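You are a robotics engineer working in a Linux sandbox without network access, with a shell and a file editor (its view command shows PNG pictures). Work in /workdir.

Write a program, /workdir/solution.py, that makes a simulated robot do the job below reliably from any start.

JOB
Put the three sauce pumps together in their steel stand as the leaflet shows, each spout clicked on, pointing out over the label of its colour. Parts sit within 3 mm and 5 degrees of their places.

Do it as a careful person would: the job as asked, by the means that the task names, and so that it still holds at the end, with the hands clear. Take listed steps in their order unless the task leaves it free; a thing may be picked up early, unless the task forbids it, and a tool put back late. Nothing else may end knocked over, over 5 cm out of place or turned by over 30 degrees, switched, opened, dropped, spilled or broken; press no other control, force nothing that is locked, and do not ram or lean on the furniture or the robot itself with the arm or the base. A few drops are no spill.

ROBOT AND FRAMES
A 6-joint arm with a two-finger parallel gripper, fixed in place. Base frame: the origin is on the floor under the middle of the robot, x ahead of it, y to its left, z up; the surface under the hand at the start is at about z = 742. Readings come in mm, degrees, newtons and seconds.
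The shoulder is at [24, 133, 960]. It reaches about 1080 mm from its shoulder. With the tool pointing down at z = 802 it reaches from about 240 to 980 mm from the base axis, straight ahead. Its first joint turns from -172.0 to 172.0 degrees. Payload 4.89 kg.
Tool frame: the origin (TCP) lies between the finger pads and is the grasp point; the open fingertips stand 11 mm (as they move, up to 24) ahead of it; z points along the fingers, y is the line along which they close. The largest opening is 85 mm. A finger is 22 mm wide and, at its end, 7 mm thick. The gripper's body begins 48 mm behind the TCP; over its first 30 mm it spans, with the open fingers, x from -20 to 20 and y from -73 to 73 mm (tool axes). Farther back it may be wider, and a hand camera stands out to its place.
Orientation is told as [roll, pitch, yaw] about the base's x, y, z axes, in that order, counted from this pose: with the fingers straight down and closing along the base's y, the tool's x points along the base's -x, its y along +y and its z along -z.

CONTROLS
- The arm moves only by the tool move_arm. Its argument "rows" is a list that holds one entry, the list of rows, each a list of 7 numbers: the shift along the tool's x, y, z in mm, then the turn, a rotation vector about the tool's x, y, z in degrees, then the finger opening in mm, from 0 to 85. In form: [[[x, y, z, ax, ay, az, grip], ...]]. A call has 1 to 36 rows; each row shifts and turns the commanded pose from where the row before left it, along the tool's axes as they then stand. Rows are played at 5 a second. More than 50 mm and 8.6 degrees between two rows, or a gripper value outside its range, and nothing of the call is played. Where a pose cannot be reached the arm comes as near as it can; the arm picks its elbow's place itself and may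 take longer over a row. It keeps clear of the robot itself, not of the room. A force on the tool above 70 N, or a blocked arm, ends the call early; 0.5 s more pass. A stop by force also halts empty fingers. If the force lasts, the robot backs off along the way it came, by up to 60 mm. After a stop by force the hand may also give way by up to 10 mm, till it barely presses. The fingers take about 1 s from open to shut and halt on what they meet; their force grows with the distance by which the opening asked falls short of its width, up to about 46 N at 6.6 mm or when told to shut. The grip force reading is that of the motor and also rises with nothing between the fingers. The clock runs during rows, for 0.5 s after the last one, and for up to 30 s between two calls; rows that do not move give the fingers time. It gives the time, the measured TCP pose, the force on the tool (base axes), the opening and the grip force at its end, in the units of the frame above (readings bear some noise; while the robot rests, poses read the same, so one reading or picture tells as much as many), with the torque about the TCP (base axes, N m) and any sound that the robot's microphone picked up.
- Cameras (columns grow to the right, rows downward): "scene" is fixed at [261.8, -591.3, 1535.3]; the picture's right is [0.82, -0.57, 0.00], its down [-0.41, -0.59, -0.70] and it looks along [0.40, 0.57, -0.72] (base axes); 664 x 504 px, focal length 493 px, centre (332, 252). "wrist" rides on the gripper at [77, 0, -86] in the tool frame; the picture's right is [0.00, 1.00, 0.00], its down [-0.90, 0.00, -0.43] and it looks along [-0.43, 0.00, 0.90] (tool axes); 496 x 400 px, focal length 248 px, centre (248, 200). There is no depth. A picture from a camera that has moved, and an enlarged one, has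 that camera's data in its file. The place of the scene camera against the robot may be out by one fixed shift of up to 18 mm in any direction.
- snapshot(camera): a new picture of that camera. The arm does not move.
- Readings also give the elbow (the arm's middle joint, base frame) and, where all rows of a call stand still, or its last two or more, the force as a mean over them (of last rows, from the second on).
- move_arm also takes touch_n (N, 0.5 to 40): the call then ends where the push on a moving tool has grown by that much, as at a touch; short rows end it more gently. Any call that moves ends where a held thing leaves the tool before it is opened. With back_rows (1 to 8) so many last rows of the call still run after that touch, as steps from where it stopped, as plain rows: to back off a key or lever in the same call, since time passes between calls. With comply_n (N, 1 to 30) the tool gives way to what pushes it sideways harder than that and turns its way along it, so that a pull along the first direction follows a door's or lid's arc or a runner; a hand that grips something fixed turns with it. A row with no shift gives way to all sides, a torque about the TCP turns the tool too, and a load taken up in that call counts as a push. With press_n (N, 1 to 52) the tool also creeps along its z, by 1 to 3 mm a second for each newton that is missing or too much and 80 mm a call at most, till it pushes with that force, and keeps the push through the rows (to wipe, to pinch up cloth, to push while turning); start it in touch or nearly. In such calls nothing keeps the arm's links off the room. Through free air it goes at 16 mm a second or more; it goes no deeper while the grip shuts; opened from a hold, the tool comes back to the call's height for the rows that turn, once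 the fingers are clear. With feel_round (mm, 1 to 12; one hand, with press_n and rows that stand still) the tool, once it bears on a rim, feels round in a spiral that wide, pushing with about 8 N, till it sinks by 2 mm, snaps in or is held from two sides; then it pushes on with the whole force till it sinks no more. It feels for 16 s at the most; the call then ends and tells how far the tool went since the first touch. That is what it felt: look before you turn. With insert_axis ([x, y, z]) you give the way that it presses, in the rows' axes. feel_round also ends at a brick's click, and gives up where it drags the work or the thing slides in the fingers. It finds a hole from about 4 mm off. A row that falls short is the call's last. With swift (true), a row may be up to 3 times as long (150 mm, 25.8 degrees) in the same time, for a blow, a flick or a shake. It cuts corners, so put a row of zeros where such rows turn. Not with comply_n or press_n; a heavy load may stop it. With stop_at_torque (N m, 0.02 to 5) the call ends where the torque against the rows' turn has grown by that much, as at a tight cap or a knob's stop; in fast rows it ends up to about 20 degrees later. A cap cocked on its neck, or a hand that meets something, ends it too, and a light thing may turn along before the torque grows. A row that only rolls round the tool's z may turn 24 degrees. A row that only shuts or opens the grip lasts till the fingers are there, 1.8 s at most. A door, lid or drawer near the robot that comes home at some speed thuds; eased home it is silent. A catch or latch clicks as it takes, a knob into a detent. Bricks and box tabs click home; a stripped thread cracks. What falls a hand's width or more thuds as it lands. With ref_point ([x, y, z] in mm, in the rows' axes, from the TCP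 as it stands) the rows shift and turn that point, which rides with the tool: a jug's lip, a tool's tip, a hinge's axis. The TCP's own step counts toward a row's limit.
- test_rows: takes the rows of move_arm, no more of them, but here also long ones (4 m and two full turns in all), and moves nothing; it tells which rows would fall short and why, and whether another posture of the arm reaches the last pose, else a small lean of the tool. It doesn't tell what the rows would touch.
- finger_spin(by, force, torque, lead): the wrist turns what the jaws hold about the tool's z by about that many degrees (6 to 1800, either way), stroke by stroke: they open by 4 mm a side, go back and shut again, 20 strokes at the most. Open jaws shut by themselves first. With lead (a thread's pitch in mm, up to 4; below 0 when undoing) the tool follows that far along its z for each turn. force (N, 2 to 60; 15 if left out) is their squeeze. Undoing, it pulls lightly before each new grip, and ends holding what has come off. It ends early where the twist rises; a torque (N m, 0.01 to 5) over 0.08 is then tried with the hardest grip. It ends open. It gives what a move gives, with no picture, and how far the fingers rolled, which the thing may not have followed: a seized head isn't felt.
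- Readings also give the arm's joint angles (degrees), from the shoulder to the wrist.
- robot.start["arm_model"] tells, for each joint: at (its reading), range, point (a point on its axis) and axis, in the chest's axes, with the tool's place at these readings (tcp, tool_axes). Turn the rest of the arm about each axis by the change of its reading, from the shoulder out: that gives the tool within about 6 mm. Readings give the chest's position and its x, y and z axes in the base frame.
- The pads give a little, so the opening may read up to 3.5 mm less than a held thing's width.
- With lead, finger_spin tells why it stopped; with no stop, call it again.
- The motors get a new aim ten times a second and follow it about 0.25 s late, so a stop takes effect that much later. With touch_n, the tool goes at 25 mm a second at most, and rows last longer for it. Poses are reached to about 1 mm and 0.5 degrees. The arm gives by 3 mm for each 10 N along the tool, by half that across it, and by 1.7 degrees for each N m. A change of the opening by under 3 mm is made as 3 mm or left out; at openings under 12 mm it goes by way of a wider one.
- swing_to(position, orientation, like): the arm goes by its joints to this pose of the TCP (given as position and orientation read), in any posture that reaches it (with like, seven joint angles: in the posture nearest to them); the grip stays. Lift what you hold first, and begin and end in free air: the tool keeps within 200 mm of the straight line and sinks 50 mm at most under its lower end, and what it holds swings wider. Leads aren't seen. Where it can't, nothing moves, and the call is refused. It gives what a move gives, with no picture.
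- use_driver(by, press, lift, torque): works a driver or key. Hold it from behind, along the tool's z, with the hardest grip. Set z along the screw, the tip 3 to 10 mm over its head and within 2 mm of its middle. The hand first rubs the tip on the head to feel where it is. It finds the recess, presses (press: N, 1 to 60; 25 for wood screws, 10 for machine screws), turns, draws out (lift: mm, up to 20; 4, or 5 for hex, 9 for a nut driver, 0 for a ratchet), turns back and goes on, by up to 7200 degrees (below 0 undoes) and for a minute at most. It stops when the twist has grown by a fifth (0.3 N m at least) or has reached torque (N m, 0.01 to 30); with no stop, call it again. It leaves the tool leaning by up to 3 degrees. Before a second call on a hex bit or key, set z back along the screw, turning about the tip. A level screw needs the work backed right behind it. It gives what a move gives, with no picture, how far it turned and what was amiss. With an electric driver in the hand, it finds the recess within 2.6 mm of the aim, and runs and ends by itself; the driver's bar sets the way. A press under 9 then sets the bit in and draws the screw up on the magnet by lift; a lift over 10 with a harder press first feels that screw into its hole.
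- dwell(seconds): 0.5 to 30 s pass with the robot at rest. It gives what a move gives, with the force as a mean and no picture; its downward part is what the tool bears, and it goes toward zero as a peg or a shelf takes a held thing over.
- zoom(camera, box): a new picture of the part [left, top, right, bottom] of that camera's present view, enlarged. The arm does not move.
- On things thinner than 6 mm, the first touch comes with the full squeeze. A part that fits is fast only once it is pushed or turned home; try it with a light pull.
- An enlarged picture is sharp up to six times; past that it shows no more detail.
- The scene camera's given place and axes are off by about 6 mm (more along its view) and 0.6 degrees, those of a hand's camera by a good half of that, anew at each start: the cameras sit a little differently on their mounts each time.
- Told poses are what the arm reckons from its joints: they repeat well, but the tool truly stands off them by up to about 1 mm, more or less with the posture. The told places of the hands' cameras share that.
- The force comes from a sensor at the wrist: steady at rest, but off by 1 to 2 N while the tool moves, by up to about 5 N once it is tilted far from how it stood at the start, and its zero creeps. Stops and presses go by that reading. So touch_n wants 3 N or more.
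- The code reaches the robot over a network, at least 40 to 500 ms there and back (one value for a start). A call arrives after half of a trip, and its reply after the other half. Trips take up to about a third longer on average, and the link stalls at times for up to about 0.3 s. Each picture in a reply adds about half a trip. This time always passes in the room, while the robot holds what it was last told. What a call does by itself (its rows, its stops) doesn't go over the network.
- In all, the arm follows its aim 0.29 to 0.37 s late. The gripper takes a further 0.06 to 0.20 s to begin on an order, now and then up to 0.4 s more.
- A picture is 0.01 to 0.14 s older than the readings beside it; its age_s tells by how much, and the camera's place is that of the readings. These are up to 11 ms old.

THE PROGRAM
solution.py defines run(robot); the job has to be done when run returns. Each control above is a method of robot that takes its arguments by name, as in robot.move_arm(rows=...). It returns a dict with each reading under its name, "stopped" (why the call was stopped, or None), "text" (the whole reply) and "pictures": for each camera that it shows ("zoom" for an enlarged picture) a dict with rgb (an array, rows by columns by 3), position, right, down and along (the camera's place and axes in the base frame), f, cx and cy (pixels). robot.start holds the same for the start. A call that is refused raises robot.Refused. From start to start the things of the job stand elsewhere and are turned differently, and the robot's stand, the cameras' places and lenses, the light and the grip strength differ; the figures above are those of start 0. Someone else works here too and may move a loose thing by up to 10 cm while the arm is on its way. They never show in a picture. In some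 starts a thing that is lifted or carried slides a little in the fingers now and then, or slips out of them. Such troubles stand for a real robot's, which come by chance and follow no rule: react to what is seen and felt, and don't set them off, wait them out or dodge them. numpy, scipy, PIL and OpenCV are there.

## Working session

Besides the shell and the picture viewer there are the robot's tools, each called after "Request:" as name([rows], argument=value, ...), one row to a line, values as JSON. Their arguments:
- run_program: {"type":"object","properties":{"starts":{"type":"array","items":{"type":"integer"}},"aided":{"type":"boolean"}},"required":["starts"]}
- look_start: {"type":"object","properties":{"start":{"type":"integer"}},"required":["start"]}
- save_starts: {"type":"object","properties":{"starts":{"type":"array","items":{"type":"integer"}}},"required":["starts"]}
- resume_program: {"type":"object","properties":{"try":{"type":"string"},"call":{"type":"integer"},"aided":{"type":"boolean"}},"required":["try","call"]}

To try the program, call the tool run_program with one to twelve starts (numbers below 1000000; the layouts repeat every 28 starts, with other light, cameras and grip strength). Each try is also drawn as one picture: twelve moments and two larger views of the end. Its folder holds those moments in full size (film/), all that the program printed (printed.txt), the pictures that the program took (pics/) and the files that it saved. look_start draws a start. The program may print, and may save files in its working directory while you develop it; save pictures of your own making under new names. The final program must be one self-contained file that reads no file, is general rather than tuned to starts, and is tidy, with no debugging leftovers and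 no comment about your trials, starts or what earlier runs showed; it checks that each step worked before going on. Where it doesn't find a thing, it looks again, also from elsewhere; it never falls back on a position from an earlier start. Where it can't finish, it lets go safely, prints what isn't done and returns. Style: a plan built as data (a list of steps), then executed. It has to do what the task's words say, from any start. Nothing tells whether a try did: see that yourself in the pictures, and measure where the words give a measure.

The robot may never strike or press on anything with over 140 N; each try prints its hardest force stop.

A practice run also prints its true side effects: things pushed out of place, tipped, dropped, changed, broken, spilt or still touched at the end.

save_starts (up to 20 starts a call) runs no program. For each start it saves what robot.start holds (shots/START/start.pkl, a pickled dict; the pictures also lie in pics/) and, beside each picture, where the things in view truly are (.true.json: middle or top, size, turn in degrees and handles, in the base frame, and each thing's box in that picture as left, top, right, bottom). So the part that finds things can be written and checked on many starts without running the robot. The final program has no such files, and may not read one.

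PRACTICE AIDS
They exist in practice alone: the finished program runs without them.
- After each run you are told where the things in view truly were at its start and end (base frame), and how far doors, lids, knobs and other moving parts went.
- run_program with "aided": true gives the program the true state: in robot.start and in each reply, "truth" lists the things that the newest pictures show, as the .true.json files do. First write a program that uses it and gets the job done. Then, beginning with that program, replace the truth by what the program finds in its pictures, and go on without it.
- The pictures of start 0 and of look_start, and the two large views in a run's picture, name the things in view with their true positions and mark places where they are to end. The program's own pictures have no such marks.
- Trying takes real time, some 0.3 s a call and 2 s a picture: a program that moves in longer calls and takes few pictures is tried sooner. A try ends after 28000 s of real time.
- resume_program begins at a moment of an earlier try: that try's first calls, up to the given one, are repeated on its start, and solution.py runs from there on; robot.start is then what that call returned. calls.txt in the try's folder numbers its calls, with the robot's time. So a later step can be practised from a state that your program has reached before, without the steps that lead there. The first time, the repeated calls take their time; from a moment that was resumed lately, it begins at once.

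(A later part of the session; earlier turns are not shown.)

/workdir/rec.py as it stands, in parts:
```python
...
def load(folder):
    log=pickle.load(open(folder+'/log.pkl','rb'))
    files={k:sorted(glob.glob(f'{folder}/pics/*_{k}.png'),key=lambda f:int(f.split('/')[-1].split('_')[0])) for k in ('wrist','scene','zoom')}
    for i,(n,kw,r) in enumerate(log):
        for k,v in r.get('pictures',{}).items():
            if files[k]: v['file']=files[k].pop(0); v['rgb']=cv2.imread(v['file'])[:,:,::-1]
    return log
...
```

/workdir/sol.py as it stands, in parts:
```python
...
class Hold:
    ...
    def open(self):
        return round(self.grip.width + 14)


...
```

View /workdir/start0/pics/000_scene.png

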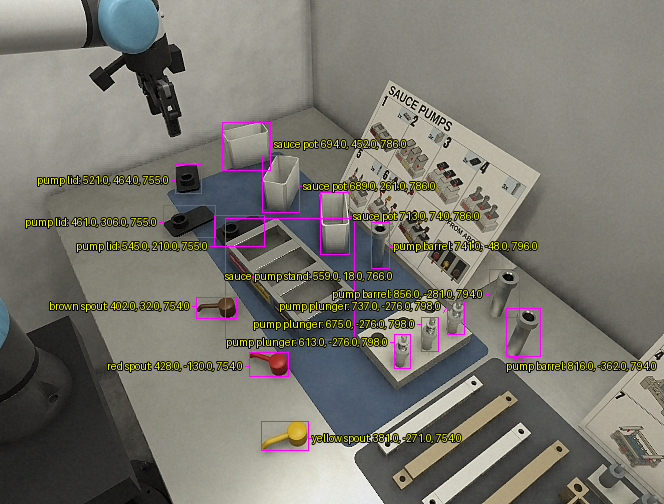

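```bash
cd /workdir && ls runs | tail -8; ls runs/$(ls runs | tail -1); cat t7.py t11.py lg.py rp.py; nproc
```

```text
018_start10
018_start11
018_start12
018_start13
018_start14
018_start15
018_start16
018_start7
calls.txt
film
film.png
log.pkl
out.txt
pics
printed.txt
solution.py
from t6 import *
import json,pickle
M=pickle.load(open('tmp/mats.pkl','rb')); M[13]=pose(620,-37,741); 
def from_truth(t):
    k=NAMES[t['name'].split()[-1]]; c=np.array(t['centre'],float)
    if k is BARREL and t['tilt']>45:
        T=k.rests[1].pose(0,0,TABLE_Z,heading(c)+10)
    else: T=pose(0,0,t['foot_top_z'][0],yaw=t['yaw'])
    off={LID:[0,25,0],SPOUT:[0,-22.5,0]}.get(k,k.shape.centre)
    T[:2,3]+=c[:2]-apply(T,off)[:2]
    return k,T
class FakeArm:
    T=pose(450,0,1050)@DOWN; opening=85
    def move(s,*w,**k): s.T=w[-1]; return True
def world(s):
    d=pickle.load(open(f'shots/{s}/start.pkl','rb')); p=Picture(d['pictures']['scene'])
    b=Bench(FakeArm()); b.mat=level(M[13] if s==13 else find_mat([p]))
    b.fixed=[(ROOM,b.mat),(LEAFLET.shape,find_leaflet([p],b.mat))]
    for t in json.load(open(f'shots/{s}/pics/000_scene.true.json'))['things']:
        if t['name'].split()[-1] not in NAMES: continue
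        k,T=from_truth(t); th=[x for x in b.things if x.kind is k and x.lost][0]; th.T=T; th.lost=False
    pl=[x for x in b.loose if x.kind is PLUNGER and not x.lost]
    if len(pl)==3: b.drainer.T=pose(*np.mean([x.T[:2,3] for x in pl],0),741,yaw=heading(pl[0].T[:,0]))@pose(-31); b.drainer.lost=False
    return b
if __name__=='__main__':
  print([len(holds(k)) for k in STACK])
  for s in map(int,sys.argv[1:]):
    b=world(s); t0=time.time(); o=[]
    for kind in STACK:
      for bay in range(3):
        sup=b.stacks[bay][-1] if b.stacks[bay] else b.stand
        T=(sup.T if b.stacks[bay] else sup.T@pose(BAYS[bay]))@kind.seat
        place=Place(T,sup,kind.entry)
        c=[x for x in b.loose if x.kind is kind and not x.lost]
        if not c: o.append('unseen'); b.stacks[bay].append(Thing(kind,T,lost=False)); continue
        if kind is SPOUT: c=c[:1]
        part=c[0]
        for _ in range(3):
            tr=Transfer(b,part,place); cost,hold,dest=tr.first_move()
            if not hold: o.append(f'NONE {kind.name} {part.centre.round()}'); break
            b.arm.opening=hold.open; tool=part.T@inv(hold.H)
            ok1=b.travel(tool@pose(z=-STAND_OFF)); b.arm.T=raised(tool,LIFT); b.arm.opening=hold.grip.width
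            D=tr.putting(hold,dest)[1]
            ok2=b.travel(raised(D,dest.entry+HOVER)@inv(hold.H),(kind.shape,hold.H),part); b.arm.T=D@inv(hold.H)@pose(z=-STAND_OFF)
            if cost>60 or not(ok1 and ok2): o.append(f'{kind.name} c{cost:.0f} lean{tilt(tool@DOWN):.0f}'+('' if ok1 else ' NOWAY1')+('' if ok2 else ' NOWAY2'))
            part.T=D
            if dest is place: break
        part.T=T; b.loose.remove(part); b.stacks[bay].append(part)
    print(s,round(time.time()-t0),o,flush=True)
from sol import *
import time
np.set_printoptions(suppress=True,precision=1,linewidth=180)
for k in STACK:
    H=holds(k); print(k.name,len(H),'of',sum(len(g.turns)*len(g.leans) for g in k.grips),[f'{sum(h.grip is g for h in H)}/{len(g.turns)*len(g.leans)}' for g in k.grips])
    for r in k.rests:
        T=raised(k.resting(r,0),TABLE_Z); P=apply(T,k.shape.corners); low=P[P[:,2]<TABLE_Z+.5]
        ok=[(k.grips.index(h.grip),round(tilt(A@inv(h.H)@DOWN)),round(clearance([(hand_shape(h.open),A@inv(h.H))],[TABLE]))) for h in H for A in alike(k,T)[:1 if r.period==0 else None] if (A@inv(h.H))[2,2]<-.3 and abs((A@inv(h.H))[2,1])<.25]
        ok=sorted(set(o for o in ok if o[2]>=1))
        print('  rest',r.levels,'top',round(P[:,2].max()-TABLE_Z,1),'foot',np.ptp(low,axis=0)[:2],{g:[(t,c) for gg,t,c in ok if gg==g][:5] for g in set(o[0] for o in ok)} if not r.usual else len(ok))
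import sys,pickle,numpy as np
log=pickle.load(open(sys.argv[1]+'/log.pkl','rb')); a,b=int(sys.argv[2]),int(sys.argv[3])
for i,(n,kw,r) in list(enumerate(log))[a:b]:
    if n=='snapshot' or n=='zoom': print(i,n); continue
    rows=np.array(kw.get('rows',[[[0]*7]])[0])
    extra=[l[:60] for l in r['text'].split('\n') if l.startswith(('heard','stopped')) or 'short' in l or 'reach' in l]
    print(i,'%.0f'%r['time_s'],len(rows),'g%d'%rows[-1,6],{k:v for k,v in kw.items() if k!='rows'} or '',r['position'],r['orientation'],'F',r['ft_force'],'op',r['opening'],*extra)
import sys,sol,time
from rec import *
t=time.time()
try: sol.run(Replay(sys.argv[1],int(sys.argv[2]) if len(sys.argv)>2 else 10**9))
except End as e: print('end',e)
print('time',time.time()-t)
2
```

```bash
cd /workdir && python - <<'E'
import pickle,glob,collections
seen=collections.Counter()
for f in sorted(glob.glob('runs/*/log.pkl')):
    log=pickle.load(open(f,'rb'))
    for i,(n,kw,r) in enumerate(log):
        s=r.get('stopped')
        if s:
            import re
            k=re.sub(r'[\d.]+','#',s)[:110]
            if not seen[k]: print(f,i,s[:250])
            seen[k]+=1
            if 'left' in s or 'slip' in s:
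                print('   DROP',f,i,log[i-1][2].get('position'),r['position'],r['opening'],kw['rows'][0][0][6],len(kw['rows'][0]),[l for l in r['text'].split('\n') if l.startswith('heard')])
print(seen)
E
cat runs/018_start15/out.txt | head -60
```

```text
runs/013_start0/log.pkl 35 stopped in row 19: the force on the tool changed by as much as was asked; the commanded pose now lies on the row's line, as far along as the tool got
runs/016_start2/log.pkl 150 stopped in row 5: the held thing left the tool; the commanded pose is now the measured one
   DROP runs/016_start2/log.pkl 150 [949.1, -248.1, 809.4] [898.4, -193.0, 899.6] 0.0 0.0 29 []
   DROP runs/017_start6/log.pkl 34 [740.1, 473.8, 859.7] [706.8, 348.3, 957.8] 52.4 53.0 18 ['heard: thud']
   DROP runs/018_start16/log.pkl 134 [683.6, -121.8, 896.3] [666.2, -90.6, 1001.4] 0.0 0.0 10 []
Counter({'stopped in row #: the force on the tool changed by as much as was asked; the commanded pose now lies on the ro': 255, 'stopped in row #: the held thing left the tool; the commanded pose is now the measured one': 3})
   stand 0.58 0.69 4 [-0.6  2.1  0.5  0.1 -0.   0. ]
   parts [('stand', 0.58), ('drainer', 0.65), ('pot', 0.65), ('pot', 0.56), ('pot', 0.54), ('lid', 0.65), ('lid', 0.61), ('lid', 0.5), ('barrel', 0.69), ('barrel', 0.64), ('barrel', 0.53), ('plunger', 0.42), ('plunger', 0.41), ('plunger', 0.39), ('red spout', 0.68), ('brown spout', 0.62), ('yellow spout', 0.61)]
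   look pot 0.82 [ 0.9 -0.  -0.   0.  -0.1 -0.3]
   pot [782. 240. 786.] lean 0 
   round 0.79 [ 0.6 -0.5 -0.  -0.2 -0.1 -0.1]   grip 57.6 [-0.1 -0.  -0.4  0.3 -0.4 -0.1] [ 0.5 -0.7 -0.3]
   hand 0.61 [-1.   0.1 -0.4 -0.3 -0.3 -0.2]
   support stand 0.72 [-0.1 -0.2  0.1]; off 2.9
   lower 0.6 [-0.3 -0.5  1. ] [1.  0.6]
   sits 0.86 [-0.4  0.1  0.1 -0.3  0.1 -0.6]
   look pot 0.86 [ 0.9  0.4 -0.   0.3 -0.   0. ]
   pot [727. 111. 786.] lean 0 
   round 0.75 [ 0.2 -0.3 -0.  -0.2 -0.   0.1]   grip 57.6 [ 0.1  0.  -0.6 -0.1 -0.2  0. ] [-0.1 -1.5  0. ]
   hand 0.63 [-0.2 -0.  -0.4  0.  -0.5 -0. ]
   support stand 0.76 [-0.   0.1  0. ]; off 1.9
   lower 0.7 [ 0.8 -0.8  0. ] [-0.1 -0. ]
   sits 0.85 [ 0.2 -0.9 -0.3 -0.2  0.1  0.1]
   look pot 0.89 [-0.1  0.  -0.   0.2  0.  -0.1]
   pot [755.  -4. 786.] lean 0 
   round 0.76 [-0.2  0.  -0.  -0.  -0.  -0.1]   grip 57.6 [ 0.4  0.1 -0.8  0.1 -0.2  0.3] [ 0.1 -1.   0.5]
   hand 0.67 [-0.1  0.4  0.3 -0.2 -0.4  0.1]
   support stand 0.5 [-0.2  0.  -0. ]; off 0.9
   lower -0.4 [ 0.3 -1.1  0.1] [0.2 0.4]
   sits 0.85 [ 0.3 -0.6 -0.5 -0.3  0.1  0.3]
   look lid 0.59 [ 0.2 -0.3  0.   0.  -0.1 -0.1]
   lid [650. 195. 754.] lean 0 
   round 0.5 [-0.1  0.7  0.  -0.  -0.   0.1]   grip 38.0 [-0.2  0.3 -0.4 -0.2  0.2  0.2] [ 0.3 -0.7  0.1]
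   hand 0.62 [-0.6  0.3 -0.4  0.   0.2  0.5]
   support stand 0.76 [ 0.6  0.3 -0.1];   support pot 0.64 [-0.4  0.  -0.1]; off 0.7
   lower 0.4 [ 0.1 -1.1  0.5] [0.3 0.2]
   sits 0.81 [-1.1  0.3  0.3 -0.4 -0.1  0.1]
   look lid 0.63 [ 0.6  0.2  0.1 -0.2  0.1  0.2]
   lid [509. 149. 754.] lean 0 
   round 0.58 [-0.3  0.   0.1 -0.2  0.1 -0.2]   grip 38.0 [-0.5  0.6 -0.6 -0.1 -0.2  0.1] [-0.7 -0.4  0. ]
   hand 0.6 [ 0.4  0.7 -0.6  0.1  0.5  0.6]
   support stand 0.75 [-0.2 -0.1 -0. ];   support pot 0.69 [0.4 0.4 0.1]; off 0.7
   lower 0.4 [ 0.4 -1.   0.3] [-0.2 -0.1]
   sits 0.81 [ 0.8 -0.6  0.1 -0.4 -0.1  0. ]
   look lid 0.82 [ 0.4 -1.7 -0.1  0.2 -0.1  0.1]
   lid [450. 373. 754.] lean 0 
   round 0.66 [ 0.8  0.1 -0.2  0.2 -0.   0.2]   grip 38.0 [-0.4 -0.5 -0.1  0.  -0.   0.2] [-0.1 -0.9  0.1]
   hand 0.77 [-0.7  0.2  0.9  0.3 -0.3  0.3]
   support stand 0.7 [0.3 0.2 0.1];   support pot 0.6 [-0.  0. -0.]; off 1.3
   lower 0.3 [ 0.2 -1.3  0.6] [-0.1 -0.4]
   sits 0.85 [ 0.4 -0.3 -0.1 -0.2  0.  -0. ]
   look barrel 0.42 [ 0.1  1.8  0.   0.4  0.1 -0.9]
   barrel [ 792. -105.  796.] lean 0 
   round 0.62 [ 0.3 -0.9  0.  -0.2 -0.   0.8]   grip 36.0 [-0.4 -0.2 -0.6 -0.   0.3 -0.1] [ 0.  -1.1 -0.5]
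   hand 0.8 [-0.2 -0.3 -0.5  0.3 -0.4 -0. ]
   support stand 0.86 [ 0.1 -0.6 -0.1];   support lid 0.75 [-0.1  0.2 -0. ]; off 1.7
   lower 0.7 [ 0.  -1.2  0.3] [-1.4  0.9]
   sits 0.79 [-1.6 -1.2  2.1 -0.  -0.2 -0. ]
NOT SITTING barrel 0.79 [-1.6 -1.2  2.1 -0.  -0.2 -0. ]
   sits 0.79 [-0.9  0.1  0.7  0.4 -0.5 -0.1]
   look barrel 0.81 [ 0.9 -0.1 -0.  -0.1 -0.4 -0.1]
   barrel [ 454. -251.  795.] lean 0 
   round 0.85 [ 0.3  0.2 -0.   0.  -0.1 -0.4]   grip 36.0 [ 0.2  0.1  0.1  0.  -0.2  0.1] [ 0.  -1.1  0.3]
   hand 0.79 [-0.  -0.1  0.4 -0.2  0.3  0. ]
   support stand 0.85 [-0.2  0.1  0. ];   support lid 0.69 [-0.1  0.1 -0.1]; off 0.9
   lower 0.6 [ 1.  -0.6  0.2] [ 2.1 -0.5]
   sits 0.83 [ 1.2  1.4  1.5  0.4  0.1 -0. ]
```

```bash
cd /workdir && python lg.py runs/018_start16 128 140; grep -n -A8 TROUBLE runs/018_start16/out.txt | head -40; python - <<'E'
import pickle,numpy as np
for f,i in (('runs/018_start16',134),('runs/016_start2',150),('runs/017_start6',34)):
    log=pickle.load(open(f+'/log.pkl','rb'))
    print(f, log[i-1][2]['position'], log[i][2]['position'], np.round(np.array(log[i][1]['rows'][0])[:6],0).tolist())
    for j in range(i,i+6):
        t=log[j][2].get('truth')
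        if t: print(j,[(x['name'],x['centre'],x.get('tilt')) for x in (t if isinstance(t,list) else t['things']) if ('barrel' if i>100 else 'pot') in x['name']])
E
```

```text
128 snapshot
129 290 3 g50  [684.4, -122.7, 926.9] [0.0, 0.2, -31.0] F [0.2, -0.8, 0.2] op 49.9
130 294 9 g50 {'touch_n': 6} [683.7, -122.0, 861.3] [0.0, 0.2, -30.5] F [1.2, -0.7, 0.4] op 49.9
131 snapshot
132 296 1 g0  [683.8, -122.0, 861.4] [0.0, 0.2, -30.5] F [1.1, -0.9, 0.9] op 34.8
133 299 7 g0 {'touch_n': 15} [683.6, -121.8, 896.3] [0.0, 0.2, -30.5] F [0.7, -0.5, -1.2] op 34.8
134 301 10 g0  [666.2, -90.6, 1001.4] [0.0, -0.4, -26.7] F [0.7, -0.9, -0.5] op 0.0 stopped in row 4: the held thing left the tool; the commande
135 302 1 g0  [666.4, -90.2, 1001.4] [0.1, -0.3, -26.7] F [0.7, -1.3, -0.5] op 0.0
136 304 8 g0  [606.9, -69.4, 983.1] [-0.2, 0.5, -19.9] F [0.8, -0.8, 0.3] op 0.0
137 snapshot
138 309 13 g0  [627.6, -138.9, 983.7] [0.0, 0.5, 50.4] F [0.5, -1.2, -0.4] op 0.0
139 snapshot
57:TROUBLE the barrel slipped out of the fingers stopped in row 4: the held thing left the tool; th [ 666.  -91. 1001.]
58-   look barrel 0.69 [ 0.6 -0.8  0.   0.1 -0.1  0.2]
59-   barrel [ 687. -123.  796.] lean 0 
60-   round 0.67 [0.  0.2 0.1 0.3 0.2 0.3]   grip 35.2 [-0.   0.5  0.2  0.   0.1 -0. ] [ 0.9 -0.3  0. ]
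61-   hand 0.8 [ 0.8  0.7 -2.3  0.3  0.3  0.1]
62-   support stand 0.81 [ 0. -0. -0.];   support lid 0.72 [-0.3 -0.1  0.1]; off 1.8
63-   lower 1.5 [ 0.6 -0.3  0.4] [2.  0.7]
64-   sits 0.86 [-0.7 -0.9  2.1  0.   0.2 -0. ]
65-   look barrel 0.86 [ 0.1 -0.3  0.   0.  -0.   0.6]
--
75:TROUBLE the barrel doesn't sit  [444.  34. 949.]
76-   look barrel 0.78 [-0.7  0.  -0.   0.  -0.  -0.1]
77-   barrel [526.  19. 819.] lean 1 
78-   round 0.85 [-0.  -0.2  0.   0.  -0.   0.3]   grip 35.5 [-0.9 -0.3 -0.5  0.3 -0.3 -0. ] [ 0.3 -1.8  0.3]
79-   hand 0.81 [ 0.1 -0.4 -0.2  0.2  1.7 -0. ]
80-   support stand 0.79 [-0.2  0.1 -0. ];   support lid 0.67 [-0.1  0.4 -0. ]; off 2.9
81-   lower 1.9 [ 0.5 -1.2  0.9] [ 0.9 -0.1]
82-   sits 0.81 [-2.8  0.4  2.4 -0.   0.3 -0. ]
83-NOT SITTING barrel 0.81 [-2.8  0.4  2.4 -0.   0.3 -0. ]
--
86:TROUBLE the barrel doesn't sit  [445.  33. 948.]
87-   look barrel 0.79 [-0.1 -0.1  0.   0.   0.  -0.1]
88-   barrel [527.  19. 819.] lean 1 
89-   round 0.86 [-0.2  0.1  0.   0.  -0.   0.3]   grip 35.5 [-0.3  0.1 -1.  -0.1 -0.1  0. ] [ 0.1 -1.  -0.1]
90-   hand 0.81 [-0.   0.3 -1.   0.1  1.4  0. ]
91-   support stand 0.76 [-0.1 -0.   0. ];   support lid 0.68 [-0.  -0.3 -0. ]; off 2.9
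92-   lower 2.1 [ 1.4 -1.   1.3] [0.5 0.6]
93-   sits 0.81 [-2.1 -0.9  2.1 -0.1  0.2 -0.1]
94-NOT SITTING barrel 0.81 [-2.1 -0.9  2.1 -0.1  0.2 -0.1]
--
113:TROUBLE the plunger doesn't sit  [616.  41. 997.]
114-   look plunger 0.7 [-0.2  0.3 -0.   0.1 -0.1 -0.2]
115-   plunger [698.  27. 867.] lean 0 
116-   round 0.76 [-0.5 -0.   0.  -0.  -0.1  0.1]   grip 25.9 [ 1.1 -0.3 -0.5 -0.1  0.1 -0.2] [ 0.9 -1.5  0. ]
117-   hand 0.6 [-0.1 -0.1 -0.8 -0.  -0.3  0. ]
118-   support stand 0.58 [0.2 0.2 0. ];   support barrel 0.24 [0.3 0.6 0. ]; off 2.3
119-   lower 55.9 [ 0.9 -1.2  0.3] [0.3 0.2]
120-   push 0.9 [ 1.1 -2.6  8.2] 
121-   sits 0.83 [-1.9 -2.   1.2  0.  -0.3  0. ]
--
runs/018_start16 [683.6, -121.8, 896.3] [666.2, -90.6, 1001.4] [[0.0, 0.0, -35.0, 0.0, 0.0, -0.0, 0.0], [0.0, -0.0, -35.0, 0.0, 0.0, -0.0, 0.0], [0.0, 0.0, -35.0, 0.0, 0.0, -0.0, 0.0], [34.0, 22.0, 0.0, 0.0, -0.0, -4.0, 0.0], [33.0, 24.0, 0.0, -0.0, -0.0, -4.0, 0.0], [31.0, 27.0, -0.0, -0.0, -0.0, -4.0, 0.0]]
134 [('pump barrel', [685.0, -121.0, 796.0], 1), ('pump barrel', [696.0, 28.0, 819.0], 0), ('pump barrel', [901.0, -353.0, 794.0], 0)]
135 [('pump barrel', [685.0, -121.0, 796.0], 0), ('pump barrel', [696.0, 28.0, 819.0], 0), ('pump barrel', [901.0, -353.0, 794.0], 0)]
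136 [('pump barrel', [685.0, -121.0, 796.0], 0), ('pump barrel', [696.0, 28.0, 819.0], 0), ('pump barrel', [901.0, -353.0, 794.0], 0)]
137 [('pump barrel', [685.0, -121.0, 796.0], 0), ('pump barrel', [696.0, 28.0, 819.0], 0), ('pump barrel', [901.0, -353.0, 794.0], 0)]
138 [('pump barrel', [685.0, -121.0, 796.0], 0), ('pump barrel', [696.0, 28.0, 819.0], 0), ('pump barrel', [901.0, -353.0, 794.0], 0)]
139 [('pump barrel', [685.0, -121.0, 796.0], 0), ('pump barrel', [696.0, 28.0, 819.0], 0), ('pump barrel', [901.0, -353.0, 794.0], 0)]
runs/016_start2 [949.1, -248.1, 809.4] [898.4, -193.0, 899.6] [[3.0, 1.0, -30.0, 0.0, -0.0, 0.0, 0.0], [3.0, 1.0, -30.0, 0.0, -0.0, 0.0, 0.0], [3.0, 1.0, -30.0, -0.0, -0.0, 0.0, 0.0], [29.0, 34.0, -2.0, 0.0, -0.0, 1.0, 0.0], [29.0, 34.0, -2.0, 0.0, -0.0, 1.0, 0.0], [30.0, 33.0, -2.0, 0.0, -0.0, 1.0, 0.0]]
150 [('pump barrel', [486.0, -51.0, 818.0], 0), ('pump barrel', [543.0, 15.0, 818.0], 0), ('pump barrel', [938.0, -239.0, 756.0], 87)]
151 [('pump barrel', [486.0, -51.0, 818.0], 0), ('pump barrel', [543.0, 15.0, 818.0], 0), ('pump barrel', [938.0, -239.0, 756.0], 87)]
152 [('pump barrel', [486.0, -51.0, 818.0], 0), ('pump barrel', [543.0, 15.0, 818.0], 0), ('pump barrel', [938.0, -239.0, 756.0], 87)]
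153 [('pump barrel', [486.0, -51.0, 818.0], 0), ('pump barrel', [543.0, 15.0, 818.0], 0), ('pump barrel', [938.0, -239.0, 756.0], 87)]
154 [('pump barrel', [486.0, -51.0, 818.0], 0), ('pump barrel', [543.0, 15.0, 818.0], 0), ('pump barrel', [938.0, -239.0, 756.0], 87)]
155 [('pump barrel', [486.0, -51.0, 818.0], 0), ('pump barrel', [543.0, 15.0, 818.0], 0), ('pump barrel', [938.0, -239.0, 756.0], 87)]
runs/017_start6 [740.1, 473.8, 859.7] [706.8, 348.3, 957.8] [[-0.0, 0.0, -33.0, -0.0, -0.0, -0.0, 53.0], [-0.0, 0.0, -33.0, -0.0, -0.0, -0.0, 53.0], [-0.0, 0.0, -33.0, -0.0, -0.0, -0.0, 53.0], [36.0, 27.0, 0.0, 0.0, -0.0, 4.0, 53.0], [37.0, 24.0, 0.0, 0.0, -0.0, 4.0, 53.0], [39.0, 22.0, 0.0, 0.0, -0.0, 4.0, 53.0]]
34 [('sauce pot', [744.0, 199.0, 786.0], 0), ('sauce pot', [906.0, 342.0, 786.0], 1), ('sauce pot', [829.0, 560.0, 771.0], 90)]
35 [('sauce pot', [744.0, 199.0, 786.0], 0), ('sauce pot', [906.0, 342.0, 786.0], 1), ('sauce pot', [829.0, 561.0, 768.0], 87)]
36 [('sauce pot', [744.0, 199.0, 786.0], 0), ('sauce pot', [906.0, 342.0, 786.0], 1), ('sauce pot', [829.0, 561.0, 768.0], 87)]
37 [('sauce pot', [744.0, 199.0, 786.0], 0), ('sauce pot', [906.0, 342.0, 786.0], 1), ('sauce pot', [829.0, 561.0, 768.0], 87)]
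38 [('sauce pot', [744.0, 199.0, 786.0], 0), ('sauce pot', [906.0, 342.0, 786.0], 1), ('sauce pot', [829.0, 561.0, 768.0], 87)]
39 [('sauce pot', [744.0, 199.0, 786.0], 0), ('sauce pot', [906.0, 342.0, 786.0], 1), ('sauce pot', [829.0, 561.0, 768.0], 87)]
```

```bash
cd /workdir && for r in 018_start15 018_start12 018_start10 018_start11; do echo == $r; grep -A7 -E "^   (red|brown|yellow) spout" runs/$r/out.txt | grep -E "lower|push" ; grep -E "touch|press" runs/$r/out.txt; done; grep -h -B1 -A1 push runs/018_*/out.txt | grep -A2 -E "lower (5|4)" | cut -c1-70 | head -50
```

```text
== 018_start15
   lower 1.9 [ 0.3 -1.1  2.2] [-0.1 -0.3]
   push -0.0 [ 1.2 -1.7  7.1] heard: snap
   lower 1.3 [ 0.2 -0.8  0.8] [ 0.  -0.4]
   push -0.2 [-0.5 -0.5  7.1] heard: snap
   lower 0.9 [-0.2 -1.1  0.7] [0.4 0. ]
   push 0.5 [ 0.5 -0.6  7. ] 
   touch [ 0.4  0.5 -0.2 -0.1 -0.1  0.1] [ 0.3 -1.2  0.8] 
   press [-0.1  0.2  1.5] [-3.9  1.6 49.6] heard: snap
== 018_start12
   lower 1.3 [-0.2  0.   1.3] [ 0.5 -0.4]
   push -0.1 [ 0.8 -0.6  7.8] heard: snap
   lower 1.9 [-0.7  0.1  2.5] [ 0.3 -0.4]
   push 0.1 [-1.   0.9  7.8] heard: snap
   lower 1.6 [0. 0. 2.] [ 0.5 -0.6]
   push 0.2 [ 1.5 -0.4  7.2] heard: snap
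== 018_start10
   lower 2.8 [ 1.7 -0.5  1.3] [-0.3  0.7]
   push 1.4 [1.6 0.6 7.9] heard: snap
   lower 1.9 [ 1.3 -0.8  0.9] [-0.5  0. ]
   push 1.7 [-0.3  0.  10.8] 
   lower 2.0 [ 1.3 -0.8  2.2] [0.1 0.1]
   push 0.3 [ 1.7 -0.6  7.3] heard: snap
   touch [-0.4  0.2  0.2  0.   0.   0. ] [ 0.4 -0.5  1.5] 
   press [-0.7  0.3  2. ] [-4.4  1.  49.8] heard: snap
== 018_start11
   lower 1.5 [0.5 0.  0.8] [-0. -0.]
   push 1.0 [-0.6  0.4  7. ] 
   lower 1.4 [0.1 0.1 1.7] [ 0.4 -0. ]
   push 1.2 [1.3 0.2 7.9] 
   lower 0.2 [0.7 0.1 1.3] [0.2 0.1]
   push 0.0 [ 0.5 -0.9  7.5] 
   lower 0.3 [0.9 0.4 1.1] [ 1.2 -0.2]
   push 0.2 [2.9 1.1 7. ] 
   lower 0.1 [0.4 0.9 1.2] [ 1.5 -0.2]
   push 0.2 [2.  0.7 7.1] 
   touch [-0.2 -0.7  0.1 -0.1  0.2  0.2] [-0.3 -0.3  1.5] 
   press [-0.9 -0.7  2. ] [-6.6  0.4 50.5] heard: snap
   touch [0.7 0.8 0.2 0.1 0.  0.2] [0.4 0.1 1.2] 
   press [-0.8  0.2  1.8] [-7.3  3.3 50.9] heard: snap
   touch [ 0.4 -0.4 -0.  -0.2  0.  -0.1] [0.  0.4 1.4] 
   press [-0.3 -0.3  0.8] [-6.3  2.2 50.7] 
   touch [ 0.1 -0.   0.1 -0.1 -0.2 -0.1] [0.3 0.3 0.8] 
   press [-0.6 -0.4  0.8] [-7.3  2.6 50.2] 
   touch [ 0.1 -0.3  0.2 -0.1  0.1 -0.2] [0.4 0.7 1.3] 
   press [-0.6 -0.2  1.1] [-5.6  1.8 50.4] 
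   touch [ 0.2 -0.2  0.2 -0.  -0.1 -0.2] [0.4 0.1 1.3] 
   press [-0.2 -0.6  0.7] [-6.2  1.7 48.2] 
   touch [-0.2 -0.1  0.5  0.1 -0.1  0. ] [-0.1  0.3  1.2] 
   press [-1.1 -0.5  0.9] [-6.5  1.8 50.3] 
   touch [0.2 0.1 0.5 0.  0.  0. ] [0.6 0.1 1. ] 
   press [-0.2 -0.4  1. ] [-6.7  2.1 50.4] 
   lower 55.1 [ 0.8 -0.4 -0.7] [-0.4 -0.3]
   push 0.7 [ 1.1 -1.1  7. ] 
   sits 0.8 [-1.1  0.2  1.2 -0.1 -0.1 -0. ]
--
   lower 55.1 [ 0.6 -0.2 -0.3] [-0.2  0.2]
   push 1.1 [ 1.8 -1.   7.2] 
   sits 0.83 [ 0.2 -1.1  0.9 -0.   0.2 -0. ]
--
   lower 55.6 [ 0.9 -0.7 -0.6] [ 0.6 -0.2]
   push 0.9 [ 0.9 -0.9  6.8] 
   sits 0.82 [-0.2  0.8  0.9 -0.  -0.1  0. ]
--
   lower 51.2 [ 0.   0.3 -0.9] [0.2 0.1]
   push 0.3 [2.4 0.5 6.3] 
   sits 0.82 [ 0.7 -1.6  0.8 -0.1 -0.1  0. ]
--
   lower 54.8 [ 0.   0.8 -0.6] [ 0.3 -1. ]
   push 0.5 [ 0.6 -0.3  7.6] 
   sits 0.84 [ 0.1  1.7  1.1 -0.1 -0.1 -0. ]
--
   lower 55.9 [0.3 0.1 0.2] [ 0.1 -0.7]
   push 1.3 [ 0.4 -0.3  9.4] 
   sits 0.77 [ 0.   0.2  1.2 -0.1 -0.1 -0.1]
--
   lower 53.9 [-0.3  0.1 -0.4] [ 0.8 -0.5]
   push 0.1 [ 0.9 -0.5  6.1] 
   sits 0.73 [-0.6 -0.1  0.5 -0.4  0.  -0. ]
--
   lower 54.3 [-0.3  0.6 -0.9] [ 0.  -0.4]
   push 0.1 [ 0.9 -0.4  5.8] 
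   sits 0.74 [ 0.2 -0.9  0.1  0.1 -0.1 -0. ]
--
   lower 56.3 [-0.4 -1.   0.1] [-1.2  0. ]
   push 1.6 [ 0.1 -1.   5.6] 
   sits 0.81 [ 2.3  0.3  1.8 -0.1  0.1  0. ]
--
   lower 55.2 [-0.3 -0.4 -0.4] [-0.1 -0.5]
   push 1.5 [-0.9 -1.   7.5] 
   sits 0.82 [ 2.7 -1.2  1.4 -0.   0.1  0. ]
--
   lower 55.5 [ 0.  -0.2 -0.4] [ 0.6 -0.1]
   push 1.0 [ 0.2 -1.3  7.1] 
   sits 0.82 [ 0.8  1.3  1.2  0.2  0.  -0. ]
--
   lower 54.3 [-0.2 -0.3 -1.6] [-0.3  0. ]
   push 0.1 [ 0.6 -1.8  5.8] 
   sits 0.79 [-1.9  0.3  0.8 -0.1 -0.   0. ]
--
   lower 55.1 [ 0.4 -0.1  0.9] [0.7 0.1]
   push -0.2 [ 0.8 -1.   6.3] 
```

```bash
cd /workdir && tail -62 runs/018_start11/out.txt | cut -c1-130; cat runs/018_start11/printed.txt | tail -5; python - <<'E'
import pickle
log=pickle.load(open('runs/018_start11/log.pkl','rb'))
for i,(n,kw,r) in enumerate(log):
    h=[l for l in r['text'].split('\n') if l.startswith('heard')]
    if h: print(i,n,{k:v for k,v in kw.items() if k!='rows'},r['position'],h)
E
```

```text
   look red spout 0.79 [ 0.3 -0.3 -0.1 -0.2  0.  -0.2]
   red spout [481. -67. 755.] lean 0 
   round 0.73 [ 0.2  0.4 -0.3 -0.6  0.   0.1]   grip 32.1 [ 0.1  0.4 -0.1 -0.1  0.2  0. ] [0.2 0.4 0.6]
   hand 0.7 [-0.8  0.3  0.9 -0.2  0.6 -1. ]
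   support stand 0.86 [ 0.5 -0.4 -0. ];   support plunger 0.54 [-0.1  0.2  0. ]; off 3.1
   hand 0.71 [ 0.2 -0.3  0.1  0.1  1.5 -0.1]
   support stand 0.85 [0.1 0.  0. ];   support plunger 0.54 [0. 0. 0.]; off 1.7
   lower 1.5 [0.5 0.  0.8] [-0. -0.]
   push 1.0 [-0.6  0.4  7. ] 
   touch [-0.2 -0.7  0.1 -0.1  0.2  0.2] [-0.3 -0.3  1.5] 
   press [-0.9 -0.7  2. ] [-6.6  0.4 50.5] heard: snap
   sits 0.77 [ 0.4 -0.1  1.1 -0.3 -0.1 -0. ]
   look yellow spout 0.82 [ 0.3  1.  -0.1 -0.2  0.   0.1]
   yellow spout [ 442. -207.  755.] lean 1 
   round 0.76 [ 0.3  0.6 -0.3 -0.5  0.1 -0.3]   grip 32.1 [-0.1 -0.2 -0.2  0.3  0.1 -0.1] [-0.2  0.3  0.4]
   hand 0.72 [-0.5 -0.7  1.1  0.   0.2  0.4]
   support stand 0.82 [-0.2  0.1  0. ];   support plunger 0.57 [0.  0.4 0. ]; off 2.8
   lower 1.4 [0.1 0.1 1.7] [ 0.4 -0. ]
   push 1.2 [1.3 0.2 7.9] 
   touch [0.7 0.8 0.2 0.1 0.  0.2] [0.4 0.1 1.2] 
   press [-0.8  0.2  1.8] [-7.3  3.3 50.9] heard: snap
   sits 0.77 [ 0.5  3.3  1.  -0.6 -0.  -0. ]
NOT SITTING yellow spout 0.77 [ 0.5  3.3  1.  -0.6 -0.  -0. ]
   sits 0.81 [ 0.5  3.4  0.6 -0.7  0.2 -0.1]
NOT SITTING yellow spout 0.81 [ 0.5  3.4  0.6 -0.7  0.2 -0.1]
TROUBLE the yellow spout doesn't sit  [ 534.  -38. 1008.]
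   look yellow spout 0.79 [-0.2  0.   0.  -0.  -0.   0.1]
   yellow spout [573. -50. 922.] lean 1 
   round 0.75 [ 0.1  0.5 -0.2 -0.4 -0.  -0.1]   grip 32.1 [-0.2  0.1  0.3 -0.   0.1 -0. ] [0.2 0.2 0.6]
   hand 0.71 [-0.2 -0.1  0.4  0.   0.   0.1]
   support stand 0.78 [-0.1  0.3  0. ];   support plunger 0.17 [-0.9 -0.2 -0. ]; off 2.2
   lower 0.2 [0.7 0.1 1.3] [0.2 0.1]
   push 0.0 [ 0.5 -0.9  7.5] 
   touch [ 0.4 -0.4 -0.  -0.2  0.  -0.1] [0.  0.4 1.4] 
   press [-0.3 -0.3  0.8] [-6.3  2.2 50.7] 
   touch [ 0.1 -0.   0.1 -0.1 -0.2 -0.1] [0.3 0.3 0.8] 
   press [-0.6 -0.4  0.8] [-7.3  2.6 50.2] 
TROUBLE the yellow spout doesn't click  [ 594.  -50. 1002.]
   look yellow spout 0.78 [ 0.6  1.2  0.  -0.   0.   0. ]
   yellow spout [573. -50. 921.] lean 0 
   round 0.74 [ 0.3 -0.1 -0.1 -0.4 -0.1 -0.1]   grip 32.1 [-0.3 -0.1 -0.2 -0.1  0.3 -0.3] [-0.2  1.   0.6]
   hand 0.7 [ 0.5 -0.4 -0.1 -0.1  0.7  0.1]
   support stand 0.82 [-0.  -0.2 -0. ];   support plunger 0.21 [0.9 0.6 0. ]; off 2.1
   lower 0.3 [0.9 0.4 1.1] [ 1.2 -0.2]
   push 0.2 [2.9 1.1 7. ] 
   touch [ 0.1 -0.3  0.2 -0.1  0.1 -0.2] [0.4 0.7 1.3] 
   press [-0.6 -0.2  1.1] [-5.6  1.8 50.4] 
   touch [ 0.2 -0.2  0.2 -0.  -0.1 -0.2] [0.4 0.1 1.3] 
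   press [-0.2 -0.6  0.7] [-6.2  1.7 48.2] 
TROUBLE the yellow spout doesn't click  [ 594.  -50. 1002.]
   look yellow spout 0.77 [ 0.2  0.9 -0.  -0.1 -0.  -0.4]
   yellow spout [573. -50. 921.] lean 0 
   round 0.71 [ 0.2  0.1 -0.2 -0.4 -0.   0. ]   grip 32.1 [-0.3  0.1  0.   0.3  0.1  0.2] [0.2 0.4 0.8]
   hand 0.71 [ 0.2 -0.3 -0.1  0.   0.8  0.2]
   support stand 0.83 [-0.   0.1 -0. ];   support plunger 0.12 [0.4 0.5 0. ]; off 2.4
   lower 0.1 [0.4 0.9 1.2] [ 1.5 -0.2]
   push 0.2 [2.  0.7 7.1] 
   touch [-0.2 -0.1  0.5  0.1 -0.1  0. ] [-0.1  0.3  1.2] 
   press [-1.1 -0.5  0.9] [-6.5  1.8 50.3] 
   touch [0.2 0.1 0.5 0.  0.  0. ] [0.6 0.1 1. ] 
   press [-0.2 -0.4  1. ] [-6.7  2.1 50.4] 
TROUBLE the yellow spout doesn't click  [ 594.  -50. 1003.]
TROUBLE the yellow spout doesn't sit  [ 534.  -38. 1008.]
TROUBLE the yellow spout doesn't click  [ 594.  -50. 1002.]
TROUBLE the yellow spout doesn't click  [ 594.  -50. 1002.]
TROUBLE the yellow spout doesn't click  [ 594.  -50. 1003.]

228 move_arm {'press_n': 50} [591.8, 34.6, 958.6] ['heard: snap']
250 move_arm {'press_n': 50} [594.7, -50.2, 958.8] ['heard: snap']
```

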